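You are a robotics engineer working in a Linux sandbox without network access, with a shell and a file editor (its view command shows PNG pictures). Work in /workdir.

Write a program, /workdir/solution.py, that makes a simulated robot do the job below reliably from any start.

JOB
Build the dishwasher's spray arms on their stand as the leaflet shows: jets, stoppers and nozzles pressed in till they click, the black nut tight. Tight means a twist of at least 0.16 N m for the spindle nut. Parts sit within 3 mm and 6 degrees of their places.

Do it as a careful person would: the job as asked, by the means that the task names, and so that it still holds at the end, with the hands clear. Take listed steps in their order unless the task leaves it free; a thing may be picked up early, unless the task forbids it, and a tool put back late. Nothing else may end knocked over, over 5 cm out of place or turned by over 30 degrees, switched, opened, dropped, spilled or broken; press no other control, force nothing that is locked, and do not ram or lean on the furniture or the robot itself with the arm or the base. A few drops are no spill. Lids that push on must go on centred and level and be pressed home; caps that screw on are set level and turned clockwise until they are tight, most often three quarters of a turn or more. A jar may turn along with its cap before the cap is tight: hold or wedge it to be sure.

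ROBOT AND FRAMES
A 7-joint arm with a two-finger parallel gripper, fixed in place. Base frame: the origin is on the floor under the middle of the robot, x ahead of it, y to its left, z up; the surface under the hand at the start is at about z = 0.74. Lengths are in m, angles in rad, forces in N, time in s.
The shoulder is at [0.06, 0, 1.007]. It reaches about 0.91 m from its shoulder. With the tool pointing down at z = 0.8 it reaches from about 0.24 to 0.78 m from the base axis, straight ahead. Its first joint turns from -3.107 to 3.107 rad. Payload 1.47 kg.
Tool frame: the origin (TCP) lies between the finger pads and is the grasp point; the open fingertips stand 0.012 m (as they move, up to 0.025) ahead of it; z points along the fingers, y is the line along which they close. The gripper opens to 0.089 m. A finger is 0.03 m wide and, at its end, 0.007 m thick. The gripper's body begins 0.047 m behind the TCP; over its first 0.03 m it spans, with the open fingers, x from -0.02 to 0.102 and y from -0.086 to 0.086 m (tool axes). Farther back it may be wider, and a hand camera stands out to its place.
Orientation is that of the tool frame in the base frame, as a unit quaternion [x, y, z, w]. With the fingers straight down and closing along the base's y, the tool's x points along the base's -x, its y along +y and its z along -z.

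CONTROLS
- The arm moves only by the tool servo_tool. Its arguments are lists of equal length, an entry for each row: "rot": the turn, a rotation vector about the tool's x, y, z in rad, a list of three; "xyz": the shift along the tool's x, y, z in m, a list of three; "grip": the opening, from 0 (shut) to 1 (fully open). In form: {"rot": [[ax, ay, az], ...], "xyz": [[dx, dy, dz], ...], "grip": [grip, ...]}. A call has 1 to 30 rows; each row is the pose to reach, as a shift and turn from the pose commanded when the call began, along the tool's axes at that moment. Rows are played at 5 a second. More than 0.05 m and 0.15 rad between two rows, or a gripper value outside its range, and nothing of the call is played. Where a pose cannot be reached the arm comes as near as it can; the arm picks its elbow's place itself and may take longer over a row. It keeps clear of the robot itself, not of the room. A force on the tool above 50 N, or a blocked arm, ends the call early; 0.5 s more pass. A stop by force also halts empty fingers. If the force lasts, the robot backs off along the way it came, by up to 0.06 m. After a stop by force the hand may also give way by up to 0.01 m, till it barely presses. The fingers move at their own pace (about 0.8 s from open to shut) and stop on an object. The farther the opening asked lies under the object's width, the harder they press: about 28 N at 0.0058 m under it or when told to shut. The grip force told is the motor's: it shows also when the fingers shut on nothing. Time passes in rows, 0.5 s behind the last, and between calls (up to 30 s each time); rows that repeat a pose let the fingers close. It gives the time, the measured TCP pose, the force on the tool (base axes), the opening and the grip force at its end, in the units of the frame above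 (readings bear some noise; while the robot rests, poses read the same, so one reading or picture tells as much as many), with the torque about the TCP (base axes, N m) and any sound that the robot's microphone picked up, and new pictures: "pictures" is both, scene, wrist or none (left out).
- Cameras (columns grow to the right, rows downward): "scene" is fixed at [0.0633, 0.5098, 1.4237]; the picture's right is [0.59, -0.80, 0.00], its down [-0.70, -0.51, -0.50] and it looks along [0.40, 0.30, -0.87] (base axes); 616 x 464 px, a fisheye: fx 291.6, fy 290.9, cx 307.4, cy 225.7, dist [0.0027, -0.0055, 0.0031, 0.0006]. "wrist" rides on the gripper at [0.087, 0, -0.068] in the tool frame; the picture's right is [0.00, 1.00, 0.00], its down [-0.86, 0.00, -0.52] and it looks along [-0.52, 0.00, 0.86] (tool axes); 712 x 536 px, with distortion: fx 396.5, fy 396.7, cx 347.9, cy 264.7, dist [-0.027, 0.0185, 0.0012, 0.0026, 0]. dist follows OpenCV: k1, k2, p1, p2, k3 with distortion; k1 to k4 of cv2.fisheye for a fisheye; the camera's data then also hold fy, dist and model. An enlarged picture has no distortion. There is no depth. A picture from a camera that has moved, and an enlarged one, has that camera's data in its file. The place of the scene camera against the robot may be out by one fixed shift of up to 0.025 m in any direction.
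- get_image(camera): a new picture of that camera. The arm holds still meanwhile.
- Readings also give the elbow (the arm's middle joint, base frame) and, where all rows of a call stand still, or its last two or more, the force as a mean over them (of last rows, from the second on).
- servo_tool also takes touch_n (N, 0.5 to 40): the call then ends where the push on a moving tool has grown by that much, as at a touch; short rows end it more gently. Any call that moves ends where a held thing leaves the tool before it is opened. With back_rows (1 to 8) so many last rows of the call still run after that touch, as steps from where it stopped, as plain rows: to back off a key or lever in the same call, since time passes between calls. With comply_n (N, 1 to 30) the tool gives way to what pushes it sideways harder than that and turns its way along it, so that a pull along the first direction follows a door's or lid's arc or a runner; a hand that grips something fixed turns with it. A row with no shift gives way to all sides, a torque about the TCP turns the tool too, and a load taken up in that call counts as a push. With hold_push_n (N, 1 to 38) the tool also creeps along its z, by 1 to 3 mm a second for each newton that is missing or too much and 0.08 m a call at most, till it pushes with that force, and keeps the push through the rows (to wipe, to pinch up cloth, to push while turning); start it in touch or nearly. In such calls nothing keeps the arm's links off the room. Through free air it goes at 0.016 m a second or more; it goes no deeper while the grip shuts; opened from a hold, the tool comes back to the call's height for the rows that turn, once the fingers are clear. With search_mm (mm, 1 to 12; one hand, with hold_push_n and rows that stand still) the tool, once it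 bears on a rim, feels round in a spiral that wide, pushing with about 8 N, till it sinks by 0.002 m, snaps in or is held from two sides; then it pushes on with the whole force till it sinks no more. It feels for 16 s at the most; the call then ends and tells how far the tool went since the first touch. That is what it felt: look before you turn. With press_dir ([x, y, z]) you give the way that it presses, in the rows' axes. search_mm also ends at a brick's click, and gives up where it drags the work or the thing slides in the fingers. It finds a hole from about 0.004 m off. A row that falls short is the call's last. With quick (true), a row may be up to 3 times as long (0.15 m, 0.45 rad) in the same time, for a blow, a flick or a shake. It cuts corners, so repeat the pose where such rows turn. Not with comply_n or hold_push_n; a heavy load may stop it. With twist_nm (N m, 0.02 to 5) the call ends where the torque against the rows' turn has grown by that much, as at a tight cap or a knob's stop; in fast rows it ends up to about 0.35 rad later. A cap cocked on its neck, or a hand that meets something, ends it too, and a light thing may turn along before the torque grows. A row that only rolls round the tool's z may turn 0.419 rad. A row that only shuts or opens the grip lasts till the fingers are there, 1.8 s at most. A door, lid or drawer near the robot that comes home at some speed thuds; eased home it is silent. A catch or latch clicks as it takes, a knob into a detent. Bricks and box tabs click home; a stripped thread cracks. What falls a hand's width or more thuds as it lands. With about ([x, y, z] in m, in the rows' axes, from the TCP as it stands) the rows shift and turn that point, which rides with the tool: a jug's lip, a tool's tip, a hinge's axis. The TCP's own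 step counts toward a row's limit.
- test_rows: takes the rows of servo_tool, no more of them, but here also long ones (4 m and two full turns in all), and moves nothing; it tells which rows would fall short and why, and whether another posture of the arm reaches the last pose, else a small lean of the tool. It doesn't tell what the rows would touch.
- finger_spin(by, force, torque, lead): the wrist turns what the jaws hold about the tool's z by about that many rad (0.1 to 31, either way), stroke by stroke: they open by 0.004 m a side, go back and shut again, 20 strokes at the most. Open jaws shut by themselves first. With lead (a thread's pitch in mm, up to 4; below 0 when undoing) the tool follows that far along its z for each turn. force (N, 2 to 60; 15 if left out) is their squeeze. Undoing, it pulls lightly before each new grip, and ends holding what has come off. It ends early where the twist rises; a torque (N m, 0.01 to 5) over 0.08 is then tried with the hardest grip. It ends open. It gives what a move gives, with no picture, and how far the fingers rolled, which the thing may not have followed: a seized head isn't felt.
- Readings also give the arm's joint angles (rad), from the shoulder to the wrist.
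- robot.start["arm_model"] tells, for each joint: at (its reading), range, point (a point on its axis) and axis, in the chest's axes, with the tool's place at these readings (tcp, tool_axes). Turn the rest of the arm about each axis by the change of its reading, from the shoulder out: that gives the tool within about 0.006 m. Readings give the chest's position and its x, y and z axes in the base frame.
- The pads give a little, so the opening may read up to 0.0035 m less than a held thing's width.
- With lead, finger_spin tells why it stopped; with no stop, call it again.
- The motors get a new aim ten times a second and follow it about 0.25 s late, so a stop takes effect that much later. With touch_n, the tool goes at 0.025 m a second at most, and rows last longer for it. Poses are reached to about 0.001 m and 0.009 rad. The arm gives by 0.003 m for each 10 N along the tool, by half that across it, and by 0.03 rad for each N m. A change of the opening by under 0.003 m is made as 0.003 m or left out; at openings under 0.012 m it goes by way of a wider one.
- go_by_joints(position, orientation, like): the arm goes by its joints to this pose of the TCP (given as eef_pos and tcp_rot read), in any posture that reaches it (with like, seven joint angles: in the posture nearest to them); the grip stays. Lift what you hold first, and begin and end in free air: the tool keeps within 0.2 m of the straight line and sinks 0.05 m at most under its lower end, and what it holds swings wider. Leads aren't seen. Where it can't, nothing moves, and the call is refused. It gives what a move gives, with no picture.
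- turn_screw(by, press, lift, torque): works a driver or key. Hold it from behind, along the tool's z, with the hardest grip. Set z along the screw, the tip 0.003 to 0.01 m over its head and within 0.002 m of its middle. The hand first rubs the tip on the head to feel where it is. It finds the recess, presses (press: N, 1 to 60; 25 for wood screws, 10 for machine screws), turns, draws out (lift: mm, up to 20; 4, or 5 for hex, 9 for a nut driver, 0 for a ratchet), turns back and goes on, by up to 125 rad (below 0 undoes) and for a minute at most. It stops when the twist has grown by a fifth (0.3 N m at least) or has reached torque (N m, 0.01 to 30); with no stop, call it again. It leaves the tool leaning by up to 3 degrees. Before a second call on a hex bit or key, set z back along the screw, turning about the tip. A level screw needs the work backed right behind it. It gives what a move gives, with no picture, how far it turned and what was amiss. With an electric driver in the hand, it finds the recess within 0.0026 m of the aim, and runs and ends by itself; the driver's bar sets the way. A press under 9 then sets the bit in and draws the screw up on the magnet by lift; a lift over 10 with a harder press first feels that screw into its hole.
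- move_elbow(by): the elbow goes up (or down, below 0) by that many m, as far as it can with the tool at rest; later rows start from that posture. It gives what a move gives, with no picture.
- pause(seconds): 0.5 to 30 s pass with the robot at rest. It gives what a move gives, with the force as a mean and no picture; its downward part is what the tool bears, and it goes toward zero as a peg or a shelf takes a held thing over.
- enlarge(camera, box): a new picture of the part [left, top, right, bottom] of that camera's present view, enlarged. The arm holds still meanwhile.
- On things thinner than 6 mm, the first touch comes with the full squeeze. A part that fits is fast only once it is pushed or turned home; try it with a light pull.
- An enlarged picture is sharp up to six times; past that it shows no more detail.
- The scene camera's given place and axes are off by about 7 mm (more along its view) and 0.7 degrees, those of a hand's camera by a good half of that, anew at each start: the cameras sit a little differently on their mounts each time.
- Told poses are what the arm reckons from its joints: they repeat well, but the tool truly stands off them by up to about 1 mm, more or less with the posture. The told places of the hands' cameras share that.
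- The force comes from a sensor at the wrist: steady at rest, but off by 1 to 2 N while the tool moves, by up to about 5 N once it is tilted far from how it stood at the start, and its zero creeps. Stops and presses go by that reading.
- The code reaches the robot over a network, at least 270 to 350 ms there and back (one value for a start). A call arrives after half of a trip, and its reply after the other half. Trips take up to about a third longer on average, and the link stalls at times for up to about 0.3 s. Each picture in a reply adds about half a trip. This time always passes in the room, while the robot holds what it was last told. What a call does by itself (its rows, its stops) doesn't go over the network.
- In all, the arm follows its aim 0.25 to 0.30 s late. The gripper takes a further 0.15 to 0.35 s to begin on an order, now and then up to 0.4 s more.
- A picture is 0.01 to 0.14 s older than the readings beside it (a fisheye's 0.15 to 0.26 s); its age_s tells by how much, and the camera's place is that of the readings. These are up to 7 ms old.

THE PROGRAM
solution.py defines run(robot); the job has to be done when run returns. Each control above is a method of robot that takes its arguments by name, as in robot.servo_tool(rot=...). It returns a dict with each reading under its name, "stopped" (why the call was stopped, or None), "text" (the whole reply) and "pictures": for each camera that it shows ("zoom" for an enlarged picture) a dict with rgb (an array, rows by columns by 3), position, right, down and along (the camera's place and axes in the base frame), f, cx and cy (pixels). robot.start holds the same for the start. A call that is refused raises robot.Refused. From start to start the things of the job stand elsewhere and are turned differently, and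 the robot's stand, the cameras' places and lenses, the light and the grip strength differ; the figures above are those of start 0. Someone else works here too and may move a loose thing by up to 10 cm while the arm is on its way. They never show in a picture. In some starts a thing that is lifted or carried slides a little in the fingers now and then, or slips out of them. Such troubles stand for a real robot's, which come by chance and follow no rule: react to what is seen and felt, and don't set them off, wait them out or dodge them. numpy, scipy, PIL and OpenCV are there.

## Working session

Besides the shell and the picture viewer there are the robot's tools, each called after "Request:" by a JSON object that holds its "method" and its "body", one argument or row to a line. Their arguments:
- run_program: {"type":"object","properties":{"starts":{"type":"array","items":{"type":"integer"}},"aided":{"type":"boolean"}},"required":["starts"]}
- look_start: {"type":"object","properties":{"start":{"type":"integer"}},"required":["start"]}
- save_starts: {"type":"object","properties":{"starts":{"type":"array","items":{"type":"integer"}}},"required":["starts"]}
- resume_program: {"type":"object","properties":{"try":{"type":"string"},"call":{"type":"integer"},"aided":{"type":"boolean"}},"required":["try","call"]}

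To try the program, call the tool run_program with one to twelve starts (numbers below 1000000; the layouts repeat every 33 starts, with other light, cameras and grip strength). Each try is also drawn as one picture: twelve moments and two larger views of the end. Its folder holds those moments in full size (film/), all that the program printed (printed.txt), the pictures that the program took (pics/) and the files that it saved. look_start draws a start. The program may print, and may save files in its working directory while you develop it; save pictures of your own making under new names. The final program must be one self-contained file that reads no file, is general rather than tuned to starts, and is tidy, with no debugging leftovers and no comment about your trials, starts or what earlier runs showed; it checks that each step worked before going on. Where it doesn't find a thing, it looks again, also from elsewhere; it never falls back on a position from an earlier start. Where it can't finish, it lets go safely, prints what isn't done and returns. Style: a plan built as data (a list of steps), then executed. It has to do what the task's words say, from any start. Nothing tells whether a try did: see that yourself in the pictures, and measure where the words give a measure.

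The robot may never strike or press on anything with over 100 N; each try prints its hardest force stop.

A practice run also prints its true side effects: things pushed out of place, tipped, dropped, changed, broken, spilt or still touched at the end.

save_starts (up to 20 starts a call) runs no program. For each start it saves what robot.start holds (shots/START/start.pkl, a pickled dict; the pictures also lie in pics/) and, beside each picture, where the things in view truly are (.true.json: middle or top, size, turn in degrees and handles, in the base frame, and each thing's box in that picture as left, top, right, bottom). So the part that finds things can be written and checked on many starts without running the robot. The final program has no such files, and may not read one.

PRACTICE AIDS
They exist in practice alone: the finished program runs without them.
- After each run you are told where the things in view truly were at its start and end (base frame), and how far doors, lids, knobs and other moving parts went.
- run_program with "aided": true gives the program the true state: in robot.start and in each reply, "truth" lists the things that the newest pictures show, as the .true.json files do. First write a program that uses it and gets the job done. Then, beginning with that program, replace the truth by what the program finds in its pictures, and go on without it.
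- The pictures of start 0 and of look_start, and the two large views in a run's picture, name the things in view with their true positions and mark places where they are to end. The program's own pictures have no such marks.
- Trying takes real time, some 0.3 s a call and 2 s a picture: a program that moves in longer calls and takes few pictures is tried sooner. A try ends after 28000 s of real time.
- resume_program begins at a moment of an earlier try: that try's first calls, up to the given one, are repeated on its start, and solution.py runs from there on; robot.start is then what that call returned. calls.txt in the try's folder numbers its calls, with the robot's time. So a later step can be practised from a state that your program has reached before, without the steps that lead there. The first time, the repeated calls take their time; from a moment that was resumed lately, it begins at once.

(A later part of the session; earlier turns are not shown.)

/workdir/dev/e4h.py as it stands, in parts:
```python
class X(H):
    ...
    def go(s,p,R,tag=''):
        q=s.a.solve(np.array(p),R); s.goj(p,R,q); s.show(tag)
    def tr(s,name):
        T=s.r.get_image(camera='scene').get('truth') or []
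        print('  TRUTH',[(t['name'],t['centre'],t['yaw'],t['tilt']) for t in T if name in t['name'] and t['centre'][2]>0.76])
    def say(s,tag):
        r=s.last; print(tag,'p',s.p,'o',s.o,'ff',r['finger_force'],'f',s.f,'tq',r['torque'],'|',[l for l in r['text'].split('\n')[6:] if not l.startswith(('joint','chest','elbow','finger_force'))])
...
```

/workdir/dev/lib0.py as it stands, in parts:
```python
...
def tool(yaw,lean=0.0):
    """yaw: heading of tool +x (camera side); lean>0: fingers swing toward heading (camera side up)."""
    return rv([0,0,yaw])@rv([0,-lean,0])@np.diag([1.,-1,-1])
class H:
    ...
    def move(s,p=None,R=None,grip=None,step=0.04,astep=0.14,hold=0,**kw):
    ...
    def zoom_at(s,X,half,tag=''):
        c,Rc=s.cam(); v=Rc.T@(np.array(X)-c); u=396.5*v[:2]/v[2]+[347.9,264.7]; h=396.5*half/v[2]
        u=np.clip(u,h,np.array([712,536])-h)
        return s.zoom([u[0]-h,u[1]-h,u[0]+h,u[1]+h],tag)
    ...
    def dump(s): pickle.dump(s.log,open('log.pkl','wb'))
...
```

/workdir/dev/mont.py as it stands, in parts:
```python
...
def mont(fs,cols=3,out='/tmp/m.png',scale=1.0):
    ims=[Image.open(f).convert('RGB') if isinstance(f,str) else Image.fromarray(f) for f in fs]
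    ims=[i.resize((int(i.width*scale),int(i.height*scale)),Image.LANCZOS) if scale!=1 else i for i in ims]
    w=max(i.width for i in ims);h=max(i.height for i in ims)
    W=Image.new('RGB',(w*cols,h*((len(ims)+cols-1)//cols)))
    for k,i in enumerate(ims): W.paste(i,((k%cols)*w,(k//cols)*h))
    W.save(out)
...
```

View /tmp/m.png

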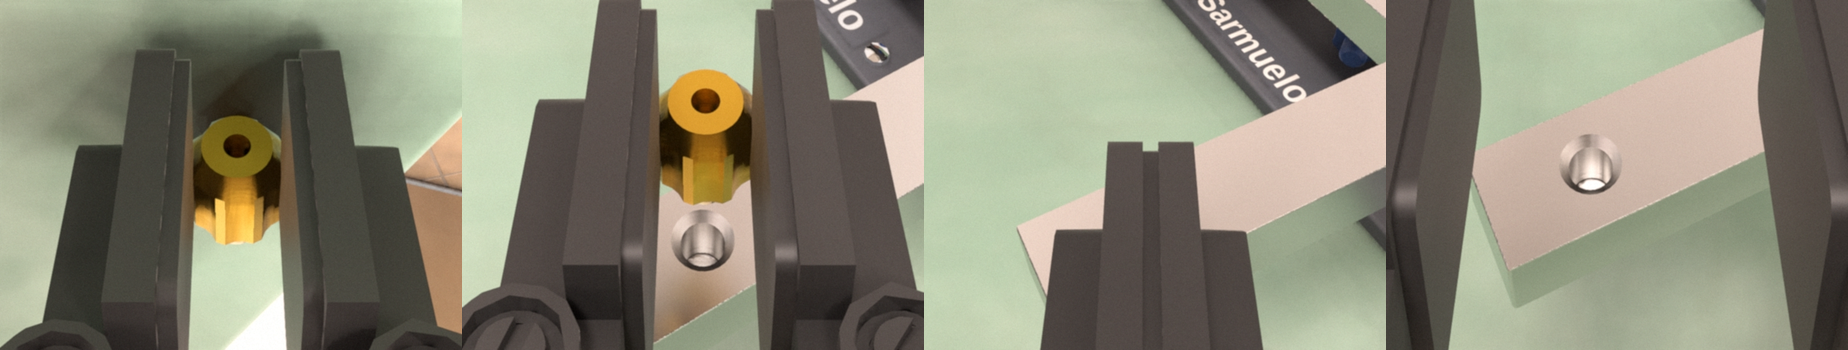

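```bash
cd /workdir; ls; ls dev runs; cat dev/lib0.py; cat dev/kin.py
```

```text
dev
pics
runs
shots
solution.py
start0
dev:
ba0.py
cal0.npy
cam0.py
e1.py
e2.py
e3.py
e4.py
e4h.py
e5.py
e6.py
e7.py
e8.py
e9.py
kin.py
lib0.py
mont.py
t1.py
t2.py
t3.py
t4.py
t5.py

runs:
003_start0
004_start0
005_start0
006_start0
007_start1
008_start1
009_start0
010_start0
011_start0
012_start0
013_start0
014_start0
015_start0
016_start0
import numpy as np, cv2, pickle, time
from scipy.spatial.transform import Rotation as Rot
np.set_printoptions(precision=4,suppress=True,linewidth=160)
UP=np.array([0,0,1.])
def unit(v):
    v=np.asarray(v,float); return v/np.linalg.norm(v)
def rv(v): return Rot.from_rotvec(v).as_matrix()
def tool(yaw,lean=0.0):
    """yaw: heading of tool +x (camera side); lean>0: fingers swing toward heading (camera side up)."""
    return rv([0,0,yaw])@rv([0,-lean,0])@np.diag([1.,-1,-1])
class H:
    def __init__(s,robot):
        s.r=robot; s.take(robot.start); s.cp,s.cR=s.p.copy(),s.R.copy(); s.grip=min(1,s.o/0.089); s.n=0; s.log=[]
    def take(s,r):
        if 'eef_pos' in r:
            s.p=np.array(r['eef_pos']); s.R=Rot.from_quat(r['tcp_rot']).as_matrix(); s.o=r['opening']; s.q=np.array(r['joint angles']); s.f=np.array(r['wrist_force'])
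        s.last=r; return r
    def goj(s,p,R,like=None):
        kw={} if like is None else {'like':[float(x) for x in like]}
        r=s.take(s.r.go_by_joints(position=[float(x) for x in p],orientation=Rot.from_matrix(R).as_quat().tolist(),**kw))
        s.cp,s.cR=np.array(p,float),R.copy(); return r
    def move(s,p=None,R=None,grip=None,step=0.04,astep=0.14,hold=0,**kw):
        p=s.cp if p is None else np.array(p,float); R=s.cR if R is None else R
        if grip is not None: s.grip=float(np.clip(grip/0.089,0,1))
        while True:
            d=s.cR.T@(p-s.cp); w=Rot.from_matrix(s.cR.T@R).as_rotvec()
            n=max(1,int(np.ceil(max(np.linalg.norm(d)/step,np.linalg.norm(w)/astep))))
            m=min(n,30-hold); fr=[(i+1)/n for i in range(m)]+[m/n]*hold
            r=s.take(s.r.servo_tool(rot=[(w*f).tolist() for f in fr],xyz=[(d*f).tolist() for f in fr],grip=[s.grip]*len(fr),**kw))
            s.cp=s.cp+s.cR@d*m/n; s.cR=s.cR@rv(w*m/n)
            if r['stopped'] or kw.get('hold_push_n'): s.cp,s.cR=s.p.copy(),s.R.copy(); return r
            if m==n: return r
    def pic(s,tag=''):
        r=s.r.get_image(camera='wrist'); P=r['pictures']['wrist']; P['tp']=s.p.copy(); P['tR']=s.R.copy(); P['tag']=tag; P['o']=s.o; P['truth']=r.get('truth'); s.log.append(P); return P
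    def zoom(s,box,tag='',cam='wrist'):
        r=s.r.enlarge(camera=cam,box=[int(b) for b in box]); P=r['pictures']['zoom']; P['tp']=s.p.copy(); P['tR']=s.R.copy(); P['tag']=tag;P['o']=s.o; P['truth']=r.get('truth'); s.log.append(P); return P
    def cam(s):
        return s.p+s.R@np.array([.087,0,-.068]), s.R@np.array([[0,1,0],[-.8565,0,-.5162],[-.5162,0,.8565]]).T
    def zoom_at(s,X,half,tag=''):
        c,Rc=s.cam(); v=Rc.T@(np.array(X)-c); u=396.5*v[:2]/v[2]+[347.9,264.7]; h=396.5*half/v[2]
        u=np.clip(u,h,np.array([712,536])-h)
        return s.zoom([u[0]-h,u[1]-h,u[0]+h,u[1]+h],tag)
    def view(s,X,R,dist):
        """TCP position that puts X on the camera's axis"""
        return np.array(X)-R@(np.array([.087,0,-.068])+dist*np.array([-.5162,0,.8565]))
    def dump(s): pickle.dump(s.log,open('log.pkl','wb'))
    def show(s,tag=''):
        print(tag,'p',s.p,'err',(s.p-s.cp)*1e3,'rerr',Rot.from_matrix(s.R@s.cR.T).as_rotvec(),'o',s.o,'f',s.f,'q',s.q,s.last['stopped'])
def skew(a): return np.array([[0,-a[2],a[1]],[a[2],0,-a[0]],[-a[1],a[0],0]])
class Arm:
    def __init__(s,start):
        m=start['arm_model']; c=np.array(start['chest position']); A=np.array(start['chest axes']).T
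        s.at=np.array(m['at']); s.lim=np.array(m['range']); s.pt=np.array(m['point'])@A.T+c
        s.ax=np.array([unit(A@a) for a in m['axis']]); s.K=[skew(a) for a in s.ax]; s.K2=[k@k for k in s.K]
        s.p0=A@m['tcp']+c; U,_,V=np.linalg.svd(A@np.array(m['tool_axes']).T); s.R0=U@V
    def fk(s,q):
        R=np.eye(3); t=np.zeros(3); P=np.empty((7,3)); A=np.empty((7,3))
        for i in range(7):
            P[i]=R@s.pt[i]+t; A[i]=R@s.ax[i]; d=q[i]-s.at[i]
            R=R@(np.eye(3)+np.sin(d)*s.K[i]+(1-np.cos(d))*s.K2[i]); t=P[i]-R@s.pt[i]
        return R@s.p0+t,R@s.R0,P,A
    def ik(s,p,R,q,margin=0.1,pull=True):
        q=np.array(q,float); lo,hi=s.lim[:,0]+margin,s.lim[:,1]-margin
        for it in range(60):
            x,Q,P,A=s.fk(q); e=np.r_[p-x,0.3*cv2.Rodrigues(R@Q.T)[0].ravel()]
            J=np.vstack([np.cross(A,x-P).T,0.3*A.T]); Ji=J.T@np.linalg.inv(J@J.T+1e-4*np.eye(6))
            g=np.zeros(7)
            if pull and it<40: g[2]=-q[2]
            dq=Ji@e+g-Ji@(J@g); n=np.abs(dq).max()
            q=np.clip(q+dq*min(1,0.4/max(n,1e-9)),lo,hi)
            if n<2e-3: break
        x,Q,_,_=s.fk(q)
        return q if np.linalg.norm(p-x)<1e-3 and np.linalg.norm(cv2.Rodrigues(R@Q.T)[0])<5e-3 else None
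    def solve(s,p,R):
        w=p-0.2*R[:,2]; az=np.arctan2(w[1],w[0]-0.06); yaw=np.arctan2(R[0,1],-R[1,1])
        q7=(az-yaw+np.pi)%(2*np.pi)-np.pi
        return s.ik(p,R,[az,0,0,1.7,0,1.2,q7])
```

```bash
cd /workdir; cat dev/cam0.py; cat dev/ba0.py; cat dev/e4h.py; cat dev/e9.py; cat dev/mont.py
```

```text
import numpy as np, cv2, pickle
from scipy.spatial.transform import Rotation as Rot
from scipy.optimize import least_squares
np.set_printoptions(precision=4,suppress=True,linewidth=160)
def rv(v): return cv2.Rodrigues(np.asarray(v,float))[0]
class V:
    def __init__(s,P,cal=np.zeros(6)):
        s.P=P; s.rgb=P['rgb']; s.c0=np.array(P['position']); M=np.array([P['right'],P['down'],P['along']]).T; U,_,W=np.linalg.svd(M); s.R0=U@W
        s.K=np.array([[P['f'],0,P['cx']],[0,P.get('fy',P['f']),P['cy']],[0,0,1]]); s.d=np.array(P.get('dist',np.zeros(5)),float); s.set(cal)
    def set(s,cal): s.c=s.c0+s.R0@cal[:3]; s.R=s.R0@rv(cal[3:6]); return s
    def proj(s,X):
        X=np.asarray(X,float); v=(X-s.c)@s.R; x,y=v[...,0]/v[...,2],v[...,1]/v[...,2]; r=x*x+y*y; k1,k2,p1,p2,k3=s.d; g=1+k1*r+k2*r*r+k3*r**3
        return np.stack([s.K[0,0]*(x*g+2*p1*x*y+p2*(r+2*x*x))+s.K[0,2],s.K[1,1]*(y*g+p1*(r+2*y*y)+2*p2*x*y)+s.K[1,2]],-1)
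    def ray(s,u):
        n=cv2.undistortPoints(np.asarray(u,float).reshape(-1,1,2),s.K,s.d).reshape(-1,2); return np.c_[n,np.ones(len(n))]@s.R.T
    def hit(s,u,z):
        r=s.ray(u); return s.c+r*((z-s.c[2])/r[:,2])[:,None]
    def ortho(s,o,ex,n,m,res):
        ex=np.array([ex[0],ex[1],0.]); ey=np.array([ex[1],-ex[0],0]); i,j=np.meshgrid(np.arange(n)-(n-1)/2,np.arange(m)-(m-1)/2)
        u=s.proj(np.array(o)+res*(i[...,None]*ex+j[...,None]*ey)).astype(np.float32)
        return cv2.remap(s.rgb,u[...,0],u[...,1],cv2.INTER_CUBIC)
from cam0 import *
L=pickle.load(open('../runs/006_start0/log.pkl','rb'))
W=[V(p) for p in L if 'dist' in p]
for v in W[:4]: print(v.P['tR'].T@(v.c0-v.P['tp']), Rot.from_matrix(v.P['tR'].T@v.R0).as_rotvec())
def run(W,name):
    sift=cv2.SIFT_create(contrastThreshold=0.02,enable_precise_upscale=True); F=[]
    for v in W:
        k,d=sift.detectAndCompute(cv2.cvtColor(v.rgb,cv2.COLOR_RGB2GRAY),None); F.append((np.array([x.pt for x in k]),d,np.array([x.size for x in k])))
    M=[]
    for i in range(len(W)):
        for j in range(i):
            m=cv2.BFMatcher().knnMatch(F[i][1],F[j][1],k=2); m=np.array([(a.queryIdx,a.trainIdx) for a,b in m if a.distance<.75*b.distance]).reshape(-1,2)
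            if len(m)==0: continue
            a,b=F[i][0][m[:,0]],F[j][0][m[:,1]]
            ok=(np.linalg.norm(W[i].hit(a,.75)-W[j].hit(b,.75),axis=1)<0.03)&(F[i][2][m[:,0]]<10)
            if ok.sum(): M.append((i,j,a[ok],b[ok]))
    def res(c):
        for v in W: v.set(c)
        out=[]
        for i,j,a,b in M:
            ra,rb=W[i].ray(a),W[j].ray(b); n=np.cross(ra,rb); n/=np.linalg.norm(n,axis=1)[:,None]
            out.append(n@(W[i].c-W[j].c))
        return np.concatenate(out)*1e3
    r=least_squares(res,np.zeros(6),x_scale=1e-3); r=least_squares(res,r.x,loss='cauchy',f_scale=.3,x_scale=1e-3)
    print(name,len(r.fun),r.x*1e3,np.median(np.abs(r.fun)),np.sqrt(np.diag(np.linalg.inv(r.jac.T@r.jac)))*.3e3)
    return r.x
run(W[:11],'cal'); c=run(W,'all'); run([V(p) for p in L if p['tag']=='calz'],'zoom'); np.save('cal0.npy',c)
class X(H):
    def __init__(s,robot):
        H.__init__(s,robot)
        st=pickle.load(open('/workdir/shots/0/start.pkl','rb')) if 'arm_model' not in robot.start else robot.start
        s.a=Arm(st)
    def go(s,p,R,tag=''):
        q=s.a.solve(np.array(p),R); s.goj(p,R,q); s.show(tag)
    def tr(s,name):
        T=s.r.get_image(camera='scene').get('truth') or []
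        print('  TRUTH',[(t['name'],t['centre'],t['yaw'],t['tilt']) for t in T if name in t['name'] and t['centre'][2]>0.76])
    def say(s,tag):
        r=s.last; print(tag,'p',s.p,'o',s.o,'ff',r['finger_force'],'f',s.f,'tq',r['torque'],'|',[l for l in r['text'].split('\n')[6:] if not l.startswith(('joint','chest','elbow','finger_force'))])
S=np.array([0.4522,0.3118,0.0]); EX=np.array([.7071,-.7071,0]); EY=np.array([.7071,.7071,0])
def run(robot):
    h=X(robot); S0=S+[0.0004,-0.0005,0]; print(h.q)
    h.move(R=h.cR@rv([0,0,-1.5 if h.q[6]>0 else 0]),astep=0.14); h.move(grip=0,hold=2); h.say('grip'); h.tr('nut')
    for k in range(6):
        h.move(R=h.cR@rv([0,0,0.02]),hold=2); h.say(f'tw {k}')
        if h.last['torque'][2]>0.3: break
    h.tr('nut')
    h.move(grip=0.05); h.move(h.cp+[0,0,0.08]); h.go([0.40,0.15,1.0],tool(0.4,0))
    phi=np.radians(12); yaw=np.radians(-22); a=np.array([np.cos(yaw),np.sin(yaw),0]); C=np.array([0.424,0.099,0.747])
    R=tool(yaw,-phi); tip=C-0.0115*a
    corner=R@[-0.015,0,0.0256]; low=R@[0.015,0,0.0256]
    p=tip+a*(0.0095-corner@a); p[2]=0.7408-low[2]
    h.go(p+[0,0,0.13],R); h.move(p+[0,0,0.04],grip=0.035); h.move(p,step=0.005,touch_n=4); h.say('down')
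    h.move(grip=0.0); h.say('grip'); h.zoom_at(C,0.025,'grip'); h.move(p+[0,0,0.15])
    tl=R.T@(tip-p)
    R2=tool(np.radians(105),np.pi/2-phi); hole=S0-0.122*EY+[0,0,0.839]
    p2=hole-R2@tl
    h.goj(p2+[0,0,0.08],R2,h.a.ik(p2+[0,0,0.08],R2,[0.13,0.4,0,2.34,1.5,1.17,-2.74])); h.move(p2+[0,0,0.015]); h.show(); h.pic('ins'); h.zoom_at(hole+[0,0,0.015],0.025,'ins')
    h.move(p2+[0,0,0.002],step=0.005)
    for k in range(0,30,2):
        h.move(p2-[0,0,0.001*k],hold=2); h.say(f'z{k}')
        if h.f[2]>28 or 'heard' in h.last: break
    h.zoom_at(hole+[0,0,0.01],0.025,'ins')
    h.tr('rinse')
    h.move(h.p); h.say('relax'); h.move(grip=0.035); h.move(p2+[0,0,0.03]); h.zoom_at(hole+[0,0,0.01],0.025,'ins'); h.tr('rinse')
    h.dump()
import sys
from PIL import Image
def mont(fs,cols=3,out='/tmp/m.png',scale=1.0):
    ims=[Image.open(f).convert('RGB') if isinstance(f,str) else Image.fromarray(f) for f in fs]
    ims=[i.resize((int(i.width*scale),int(i.height*scale)),Image.LANCZOS) if scale!=1 else i for i in ims]
    w=max(i.width for i in ims);h=max(i.height for i in ims)
    W=Image.new('RGB',(w*cols,h*((len(ims)+cols-1)//cols)))
    for k,i in enumerate(ims): W.paste(i,((k%cols)*w,(k//cols)*h))
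    W.save(out)
if __name__=='__main__':
    mont(sys.argv[3:],int(sys.argv[1]),scale=float(sys.argv[2]))
```

View /workdir/start0/pics/000_wrist.png

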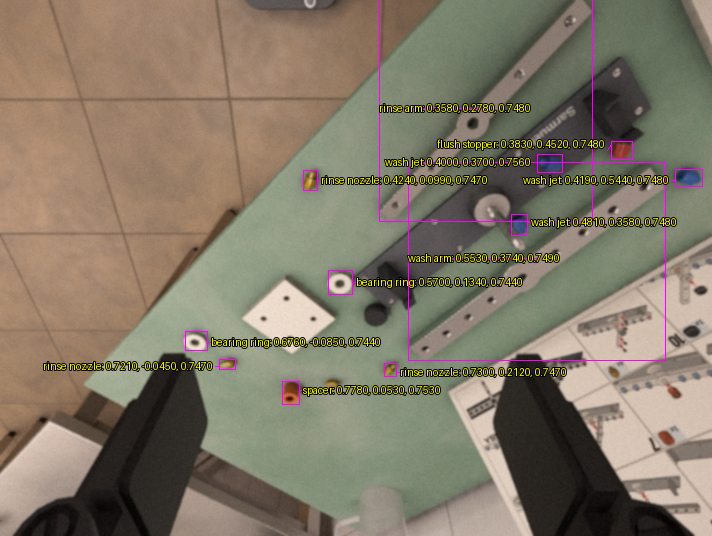

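View /workdir/start0/pics/000_scene.png

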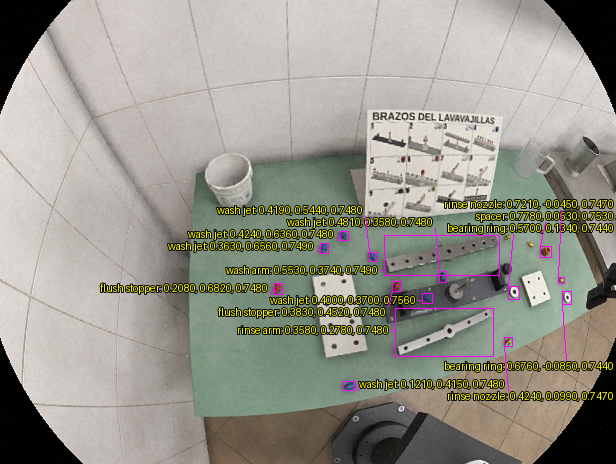

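```bash
cd /workdir; ls shots/0 shots/0/pics; cat shots/0/pics/*wrist*.true.json | head -c 3000; ls runs/016_start0; tail -40 runs/016_start0/printed.txt
```

```text
shots/0:
pics
start.pkl

shots/0/pics:
000_scene.json
000_scene.png
000_scene.true.json
000_wrist.json
000_wrist.png
000_wrist.true.json
{"time_s": 0.0, "things": [{"name": "bearing ring", "centre": [0.57, 0.134, 0.744], "size": [0.032, 0.032, 0.009], "yaw": 30.0, "tilt": 0, "foot_top_z": [0.74, 0.749], "box": [328, 270, 352, 294]}, {"name": "wash arm", "centre": [0.553, 0.374, 0.749], "size": [0.37, 0.048, 0.018], "yaw": 138.0, "tilt": 0, "foot_top_z": [0.74, 0.758], "box": [408, 162, 665, 360]}, {"name": "spacer", "centre": [0.778, 0.053, 0.753], "size": [0.026, 0.026, 0.026], "yaw": -165.0, "tilt": 0, "foot_top_z": [0.74, 0.766], "box": [282, 381, 299, 404]}, {"name": "rinse arm", "centre": [0.358, 0.278, 0.748], "size": [0.28, 0.034, 0.016], "yaw": -39.0, "tilt": 0, "foot_top_z": [0.74, 0.756], "box": [379, -4, 592, 221]}, {"name": "bearing ring", "centre": [0.676, -0.085, 0.744], "size": [0.032, 0.032, 0.009], "yaw": -159.0, "tilt": 0, "foot_top_z": [0.74, 0.749], "box": [185, 331, 207, 350]}, {"name": "wash jet", "centre": [0.363, 0.656, 0.749], "size": [0.017, 0.017, 0.024], "yaw": 111.0, "tilt": 90, "foot_top_z": [0.737, 0.761]}, {"name": "wash jet", "centre": [0.424, 0.636, 0.748], "size": [0.017, 0.017, 0.024], "yaw": 148.0, "tilt": 90, "foot_top_z": [0.74, 0.757]}, {"name": "wash jet", "centre": [0.481, 0.358, 0.748], "size": [0.017, 0.017, 0.024], "yaw": 26.0, "tilt": 90, "foot_top_z": [0.74, 0.757], "box": [511, 214, 527, 235]}, {"name": "wash jet", "centre": [0.121, 0.415, 0.748], "size": [0.017, 0.017, 0.024], "yaw": 146.0, "tilt": 90, "foot_top_z": [0.74, 0.757]}, {"name": "wash jet", "centre":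 [0.4, 0.37, 0.756], "size": [0.017, 0.017, 0.024], "yaw": -100.0, "tilt": 90, "foot_top_z": [0.748, 0.765], "box": [537, 154, 562, 172]}, {"name": "wash jet", "centre": [0.419, 0.544, 0.748], "size": [0.017, 0.017, 0.024], "yaw": 75.0, "tilt": 90, "foot_top_z": [0.74, 0.757], "box": [675, 169, 702, 186]}, {"name": "flush stopper", "centre": [0.208, 0.682, 0.748], "size": [0.017, 0.017, 0.024], "yaw": -154.0, "tilt": 90, "foot_top_z": [0.74, 0.757]}, {"name": "flush stopper", "centre": [0.383, 0.452, 0.748], "size": [0.017, 0.017, 0.024], "yaw": -178.0, "tilt": 90, "foot_top_z": [0.74, 0.757], "box": [611, 141, 632, 159]}, {"name": "rinse nozzle", "centre": [0.721, -0.045, 0.747], "size": [0.014, 0.014, 0.023], "yaw": 98.0, "tilt": 90, "foot_top_z": [0.74, 0.754], "box": [219, 359, 235, 369]}, {"name": "rinse nozzle", "centre": [0.424, 0.099, 0.747], "size": [0.014, 0.014, 0.023], "yaw": -21.0, "tilt": 90, "foot_top_z": [0.74, 0.754], "box": [303, 170, 317, 190]}, {"name": "rinse nozzle", "centre": [0.73, 0.212, 0.747], "size": [0.014, 0.014, 0.023], "yaw": -33.0, "tilt": 90, "foot_top_z": [0.74, 0.754], "box": [384, 363, 396, 376]}]}calls.txt
film
film.png
log.pkl
pics
printed.txt
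solution.py
[ 0.316  0.213  0.365  2.058 -0.075  0.88  -0.489]
grip p [0.4525 0.3115 0.8801] o 0.0328 ff 27.6 f [-0.2 -0.5  0.1] tq [0.06, -0.04, -0.01] | ['opening: 0.0328']
  TRUTH [('spindle nut', [0.452, 0.311, 0.859], 145.0, 0)]
tw 0 p [0.4525 0.3115 0.8801] o 0.0328 ff 28.2 f [-0.2 -0.7 -0.3] tq [0.06, -0.08, 0.25] | ['opening: 0.0328']
tw 1 p [0.4525 0.3115 0.8801] o 0.0328 ff 28.0 f [-0.1 -0.6 -0.3] tq [0.04, -0.04, 0.2] | ['opening: 0.0328']
tw 2 p [0.4525 0.3115 0.8801] o 0.0328 ff 27.8 f [-0.1 -0.5 -0.3] tq [0.03, -0.07, 0.3] | ['opening: 0.0328']
tw 3 p [0.4525 0.3117 0.8801] o 0.0332 ff 28.5 f [ 0.3 -0.5 -0.3] tq [0.05, -0.05, 0.52] | ['opening: 0.0332']
  TRUTH [('spindle nut', [0.452, 0.311, 0.858], 143.0, 0)]
 p [0.4001 0.15   1.0002] err [0.1 0.  0.2] rerr [0.     0.     0.0007] o 0.05 f [-0.3 -0.4 -0.3] q [ 0.415 -0.349  0.     2.295  0.     1.196  0.016] None
 p [0.441  0.0921 0.8995] err [ 0.3156 -0.159   0.5407] rerr [ 0.      0.0008 -0.0025] o 0.05 f [-0.2 -0.2  0. ] q [ 0.26  -0.04  -0.08   2.265  0.122  1.096  0.501] None
down p [0.4408 0.0922 0.7691] o 0.0351 ff 0.0 f [-0.1 -0.6 -0.3] tq [0.08, 0.0, -0.06] | []
grip p [0.4407 0.0922 0.7692] o 0.0136 ff 28.3 f [-0.1 -0.5 -0.4] tq [0.07, 0.0, -0.05] | ['opening: 0.0136']
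 p [0.3728 0.2038 0.8842] err [ 0.7827 -0.0228  0.7052] rerr [-0.0014 -0.0038  0.0019] o 0.0136 f [ 0.  -0.5 -0.3] q [-0.04   0.248 -0.028  2.442  1.187  1.525 -2.721] None
z0 p [0.3725 0.2039 0.8687] o 0.0136 ff 27.8 f [-0.3 -0.7 -0.6] tq [0.02, -0.01, -0.11] | ['opening: 0.0136']
z2 p [0.3724 0.2038 0.8663] o 0.0136 ff 27.7 f [-0.1 -0.4 -0.4] tq [0.0, -0.01, -0.07] | ['opening: 0.0136']
z4 p [0.3725 0.2036 0.8647] o 0.0136 ff 27.4 f [-0.2 -0.5 -0.3] tq [-0.01, -0.01, -0.09] | ['opening: 0.0136']
z6 p [0.3721 0.2035 0.8626] o 0.0136 ff 27.9 f [-0.6 -0.6  0. ] tq [-0.03, -0.02, -0.11] | ['opening: 0.0136']
z8 p [0.3725 0.2035 0.8613] o 0.0136 ff 27.3 f [-0.3 -0.6  1.4] tq [0.06, 0.0, -0.11] | ['opening: 0.0136']
z10 p [0.3722 0.2035 0.86  ] o 0.0136 ff 27.8 f [-0.6 -1.1  3.9] tq [0.11, 0.01, -0.11] | ['opening: 0.0136']
z12 p [0.3725 0.2036 0.8591] o 0.0136 ff 28.2 f [-1.1 -1.4  6.5] tq [0.16, 0.04, -0.1] | ['opening: 0.0136']
z14 p [0.3728 0.2035 0.8582] o 0.0136 ff 27.4 f [-1.7 -1.6 11.1] tq [0.21, 0.07, -0.06] | ['opening: 0.0136']
z16 p [0.3727 0.2032 0.8567] o 0.0136 ff 28.0 f [-2.  -2.3 13.7] tq [0.3, 0.11, -0.05] | ['opening: 0.0136']
z18 p [0.3724 0.203  0.8558] o 0.0136 ff 27.6 f [-2.5 -2.9 15. ] tq [0.3, 0.11, -0.07] | ['opening: 0.0136']
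z20 p [0.3722 0.2029 0.8546] o 0.0132 ff 27.8 f [-2.9 -3.3 17. ] tq [0.35, 0.13, -0.05] | ['opening: 0.0132']
z22 p [0.3728 0.2038 0.8522] o 0.0132 ff 28.7 f [-2.4 -3.1 17.3] tq [0.38, 0.14, -0.09] | ['opening: 0.0132']
z24 p [0.3711 0.2021 0.8485] o 0.0 ff 21.6 f [-0.3 -1.1  4.6] tq [0.1, 0.03, -0.09] | ['opening: 0.0', 'heard: thud', 'stopped in row 3: the held thing left the tool; the commanded pose is now the measured one']
  TRUTH [('rinse arm', [0.453, 0.311, 0.832], -139.0, 5)]
relax p [0.371  0.2021 0.8485] o 0.0 ff 21.5 f [-0.3 -1.   4.5] tq [0.11, 0.04, -0.09] | ['opening: 0.0']
  TRUTH [('rinse arm', [0.452, 0.311, 0.831], -140.0, 0)]
```

```bash
cd /workdir; tail -45 runs/016_start0/calls.txt | cut -c1-200; cat dev/e8.py; cat dev/e7.py
```

```text
132 313.9 s get_image
133 314.4 s get_image
134 363.9 s finger_spin
135 365.0 s servo_tool
136 366.9 s servo_tool
137 367.2 s get_image
138 368.8 s servo_tool
139 370.3 s servo_tool
140 371.8 s servo_tool
141 373.3 s servo_tool
142 373.6 s get_image
143 375.2 s servo_tool
144 376.6 s servo_tool
145 378.3 s go_by_joints
146 380.0 s go_by_joints
147 381.5 s servo_tool
148 384.2 s servo_tool
149 385.9 s servo_tool
150 386.2 s enlarge
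151 388.0 s servo_tool
152 392.8 s go_by_joints
153 394.1 s servo_tool
154 394.4 s get_image
155 394.9 s enlarge
156 396.6 s servo_tool
157 398.2 s servo_tool
158 399.7 s servo_tool
159 401.2 s servo_tool
160 402.7 s servo_tool
161 404.1 s servo_tool
162 405.7 s servo_tool
163 407.2 s servo_tool
164 408.7 s servo_tool
165 410.3 s servo_tool
166 411.7 s servo_tool
167 413.2 s servo_tool
168 414.7 s servo_tool
169 416.5 s servo_tool
170 416.8 s enlarge
171 417.3 s get_image
172 418.6 s servo_tool
173 421.1 s servo_tool
174 422.4 s servo_tool
175 422.8 s enlarge
176 423.2 s get_image
def run(robot):
    h=X(robot); h.grip=0
    h.move(R=h.cR@rv([0,0,-1.0]),astep=0.3); h.say('back')
    for k in range(6):
        h.move(R=h.cR@rv([0,0,0.9]),astep=0.2,hold_push_n=5,twist_nm=0.25); h.say(f'turn {k} q7 {h.q[6]}'); h.tr('nut')
        if h.last['stopped']: break
    for k in range(3):
        r=h.take(robot.finger_spin(by=12,force=15,torque=0.25,lead=1.5)); h.say('spin'); print(r['t']); h.tr('nut'); h.tr('rinse arm')
        if r['stopped'] or r.get('fingers rolled',12)<11.5: break
    h.pic('end')
    h.dump()
def run(robot):
    h=X(robot); S0=S+[0.0004,-0.0003,0]
    h.move(h.cp+[0,0,0.08]); h.go([0.40,0.15,1.0],tool(0.4,0))
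    def carry(name,C,yaw,lean,yaw2,w,hz,zb,off=0.0,drop=0.0):
        R=tool(yaw,lean); C=np.array([C[0],C[1],0.74]); low=min((R@[s*.015,0,.0255])[2] for s in(1,-1))
        p=C+off*np.array([np.cos(yaw),np.sin(yaw),0])-R@[0,0,0.02]; p[2]=0.74+hz-low
        h.go(p+[0,0,0.17],R); h.move(p+[0,0,0.04],grip=w+0.014); h.move(p,step=0.01,touch_n=5); h.move(grip=0); h.say(name+' grip'); h.move(p+[0,0,0.16])
        t=R.T@(C-p); R2=tool(yaw2,lean); p2=S0+[0,0,0.868]-R2@t
        h.go(p2+[0,0,0.04],R2); h.move(p2); h.zoom_at(S0+[0,0,0.87],0.03,name)
        h.move(p2+[0,0,zb-0.868-0.003],step=0.004,touch_n=5); h.say(name+' on'); print('   bottom',(h.p+R2@t)[2]); h.tr(name)
    def leave(w):
        h.move(grip=w+0.014); h.move(h.cp+[0,0,0.1])
    carry('spacer',[0.778,0.053],0.07,0.2,0.6,0.026,0.008,0.797); leave(0.026)
    carry('rinse arm',[0.358,0.278],np.radians(-39+180),0,np.radians(45),0.02,0.002,0.823,off=0.035); leave(0.02); h.tr('rinse arm')
    carry('ring',[0.676,-0.085],0,0,np.radians(45),0.032,0.001,0.839); leave(0.032)
    carry('nut',[0.621,0.184],np.radians(-45),0,np.radians(135),0.034,0.004,0.848)
    h.zoom_at(S0+[0,0,0.86],0.03,'nut')
    h.dump()
```

```bash
cd /workdir/dev; cat > e10.py <<'E'
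def run(robot):
    h=X(robot); h.grip=0
    h.move(h.cp+[0,0,-0.003],hold=2); h.say('in'); h.move(h.p,hold=1)
    h.move(grip=0.035); h.say('open'); h.tr('nozzle'); h.tr('rinse arm')
    hole=S+[0.0004,-0.0005,0]-0.122*EY+[0,0,0.839]
    h.zoom_at(hole+[0,0,0.01],0.025,'ins')
    h.move(h.cp+[0,0,0.08]); 
    R=tool(np.radians(45),0)
    p=hole+[0,0,0.014+0.0248]
    h.go(p+[0,0,0.08],R); h.move(p+[0,0,0.015],grip=0); h.zoom_at(hole+[0,0,0.01],0.025,'top')
    h.move(p+[0,0,-0.005],step=0.004,touch_n=2); h.say('touch'); p0=h.p.copy()
    for k in range(2,36,2):
        h.move(p0-[0,0,0.001*k],hold=2); h.say(f'z{k}')
        if h.f[2]>36 or 'heard' in h.last: break
    h.zoom_at(hole+[0,0,0.01],0.025,'ins')
    h.tr('rinse')
    h.move(p0+[0,0,0.02],step=0.005);  h.zoom_at(hole+[0,0,0.01],0.025,'ins'); h.tr('rinse')
    h.dump()
E
cat lib0.py kin.py e4h.py e10.py > ../solution.py
```

```text
(no output)
```

Request:
{"method": "resume_program", "body": {
  "try": "016_start0",
  "call": 159,
  "aided": true
}}

```text
start 0: the program ran to its end; ended at 447 s after 33 calls; force stops 0; side effects: none; picture: runs/017_start0/film.png
truly, at the start (base frame, m): bearing ring middle [0.57, 0.134, 0.744], turned 30.0 degrees; wash arm middle [0.553, 0.374, 0.749], turned 138.0 degrees; spacer middle [0.778, 0.053, 0.753], turned -165.0 degrees; rinse arm middle [0.358, 0.278, 0.748], turned -39.0 degrees; bearing ring middle [0.676, -0.085, 0.744], turned -159.0 degrees; wash jet middle [0.363, 0.656, 0.749], turned 111.0 degrees; wash jet middle [0.424, 0.636, 0.748], turned 148.0 degrees; wash jet middle [0.481, 0.358, 0.748], turned 26.0 degrees; wash jet middle [0.121, 0.415, 0.748], turned 146.0 degrees; wash jet middle [0.4, 0.37, 0.756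], turned -100.0 degrees; wash jet middle [0.419, 0.544, 0.748], turned 75.0 degrees; flush stopper middle [0.208, 0.682, 0.748], turned -154.0 degrees; flush stopper middle [0.383, 0.452, 0.748], turned -178.0 degrees; rinse nozzle middle [0.721, -0.045, 0.747], turned 98.0 degrees; rinse nozzle middle [0.424, 0.099, 0.747], turned -21.0 degrees; rinse nozzle middle [0.73, 0.212, 0.747], turned -33.0 degrees
truly, at the end (base frame, m): wash arm middle [0.453, 0.311, 0.788], turned 135.0 degrees; spacer middle [0.453, 0.312, 0.81], turned -135.0 degrees; rinse arm middle [0.453, 0.311, 0.831], turned -137.0 degrees; bearing ring middle [0.453, 0.312, 0.843], turned -116.0 degrees; wash jet middle [0.363, 0.656, 0.749], turned 111.0 degrees; wash jet middle [0.424, 0.636, 0.748], turned 148.0 degrees; wash jet middle [0.481, 0.358, 0.748], turned 26.0 degrees; wash jet middle [0.517, 0.248, 0.801], turned -105.0 degrees; wash jet middle [0.419, 0.544, 0.748], turned 75.0 degrees; flush stopper middle [0.208, 0.682, 0.748], turned -154.0 degrees; flush stopper middle [0.383, 0.452, 0.748], turned -178.0 degrees; rinse nozzle middle [0.25, 0.351, 0.747], turned 168.0 degrees; rinse nozzle middle [0.765, 0.121, 0.747], turned -88.0 degrees; spindle nut middle [0.452, 0.311, 0.858], turned 143.0 degrees; nozzle board middle [0.626, 0.06, 0.747], turned -45.0 degrees; jet board middle [0.247, 0.53, 0.747], turned -45.0 degrees
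in p [0.3723 0.2036 0.8617] o 0.0136 ff 27.9 f [-0.6 -0.8  0.6] tq [0.01, -0.01, -0.12] | ['opening: 0.0136']
open p [0.3722 0.2037 0.8616] o 0.0351 ff 0.1 f [-0.4 -0.5 -0.3] tq [-0.01, -0.02, -0.13] | ['opening: 0.0351', 'heard: thud']
  TRUTH []
  TRUTH [('rinse arm', [0.453, 0.311, 0.831], -137.0, 0)]
 p [0.3669 0.2255 0.9587] err [0.5662 0.4662 0.9   ] rerr [0.0037 0.0015 0.0005] o 0.0351 f [-0.2 -0.3 -0.3] q [ 0.602 -0.288  0.028  2.363  0.012  1.066 -0.164] None
touch p [0.3664 0.2249 0.8733] o 0.0 ff 20.8 f [-0.1 -0.4  0. ] tq [0.05, -0.02, -0.02] | []
z2 p [0.3664 0.2249 0.8721] o 0.0 ff 20.8 f [-0.2 -0.4 -0.2] tq [0.04, -0.03, -0.01] | ['opening: 0.0']
z4 p [0.3667 0.2252 0.8699] o 0.0 ff 20.9 f [-0.4 -0.5 -0.2] tq [0.07, -0.06, -0.02] | ['opening: 0.0']
z6 p [0.3664 0.2252 0.8678] o 0.0 ff 20.6 f [ 0.1 -0.4 -0.1] tq [0.05, 0.01, -0.02] | ['opening: 0.0']
z8 p [0.3668 0.2252 0.8657] o 0.0 ff 21.1 f [-0.2 -0.3 -0.1] tq [0.04, -0.04, -0.01] | ['opening: 0.0']
z10 p [0.3668 0.2252 0.8639] o 0.0 ff 21.1 f [ 0.  -0.2 -0.1] tq [0.03, -0.01, -0.01] | ['opening: 0.0']
z12 p [0.3666 0.2253 0.862 ] o 0.0 ff 21.7 f [-0.1 -0.2 -0.2] tq [0.02, -0.01, -0.01] | ['opening: 0.0']
z14 p [0.3666 0.2253 0.86  ] o 0.0 ff 21.4 f [-0.3 -0.3  0.1] tq [0.03, -0.05, -0.02] | ['opening: 0.0']
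z16 p [0.3668 0.2254 0.8581] o 0.0 ff 22.4 f [ 0.2 -0.4  0.2] tq [0.06, 0.0, -0.02] | ['opening: 0.0']
z18 p [0.367  0.2256 0.8567] o 0.0 ff 22.2 f [0.7 0.2 1.5] tq [0.08, -0.02, -0.02] | ['opening: 0.0']
z20 p [0.367  0.2253 0.8558] o 0.0 ff 21.6 f [-1. -1.  5.] tq [0.06, -0.05, 0.0] | ['opening: 0.0']
z22 p [0.367  0.2255 0.855 ] o 0.0 ff 22.0 f [-2.3 -2.1  8.1] tq [0.08, -0.03, 0.02] | ['opening: 0.0']
z24 p [0.367  0.2254 0.8545] o 0.0 ff 21.9 f [-3.9 -3.4 11.3] tq [0.11, -0.05, 0.04] | ['opening: 0.0']
z26 p [0.3671 0.2252 0.8541] o 0.0 ff 22.4 f [-5.7 -4.6 15.1] tq [0.1, -0.07, 0.06] | ['opening: 0.0']
z28 p [0.3672 0.2251 0.8538] o 0.0 ff 22.5 f [-6.6 -5.6 17.5] tq [0.1, -0.06, 0.07] | ['opening: 0.0']
z30 p [0.3673 0.2248 0.8529] o 0.0 ff 21.4 f [-8.  -6.7 20.5] tq [0.13, -0.07, 0.08] | ['opening: 0.0']
z32 p [0.3673 0.2247 0.8525] o 0.0 ff 22.2 f [-7.7 -6.3 22.9] tq [0.17, -0.09, 0.08] | ['opening: 0.0']
z34 p [0.3671 0.225  0.8519] o 0.0 ff 22.3 f [-10.5 -10.   28.2] tq [0.14, -0.08, 0.02] | ['opening: 0.0']
  TRUTH [('rinse arm', [0.453, 0.311, 0.832], -137.0, 6)]
  TRUTH [('rinse arm', [0.453, 0.311, 0.831], -137.0, 0)]
```

```bash
cd /workdir; ls runs/017_start0/pics runs/016_start0/pics; python3 - <<'E'
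import pickle,sys
sys.path.insert(0,'dev')
from mont import mont
a=pickle.load(open('runs/016_start0/log.pkl','rb')); b=pickle.load(open('runs/017_start0/log.pkl','rb'))
print([p['tag'] for p in a],[p['tag'] for p in b])
mont([a[2]['rgb'],a[3]['rgb'],b[0]['rgb'],b[1]['rgb']],2,scale=0.9)
E
```

```text
runs/016_start0/pics:
175_scene.json
175_scene.png
180_scene.json
180_scene.png
188_zoom.json
188_zoom.png
193_wrist.json
193_wrist.png
194_zoom.json
194_zoom.png
210_zoom.json
210_zoom.png
211_scene.json
211_scene.png
215_zoom.json
215_zoom.png
216_scene.json
216_scene.png

runs/017_start0/pics:
205_scene.json
205_scene.png
206_scene.json
206_scene.png
207_zoom.json
207_zoom.png
211_zoom.json
211_zoom.png
231_zoom.json
231_zoom.png
232_scene.json
232_scene.png
234_zoom.json
234_zoom.png
235_scene.json
235_scene.png
['grip', 'ins', 'ins', 'ins', 'ins'] ['ins', 'top', 'ins', 'ins']
```

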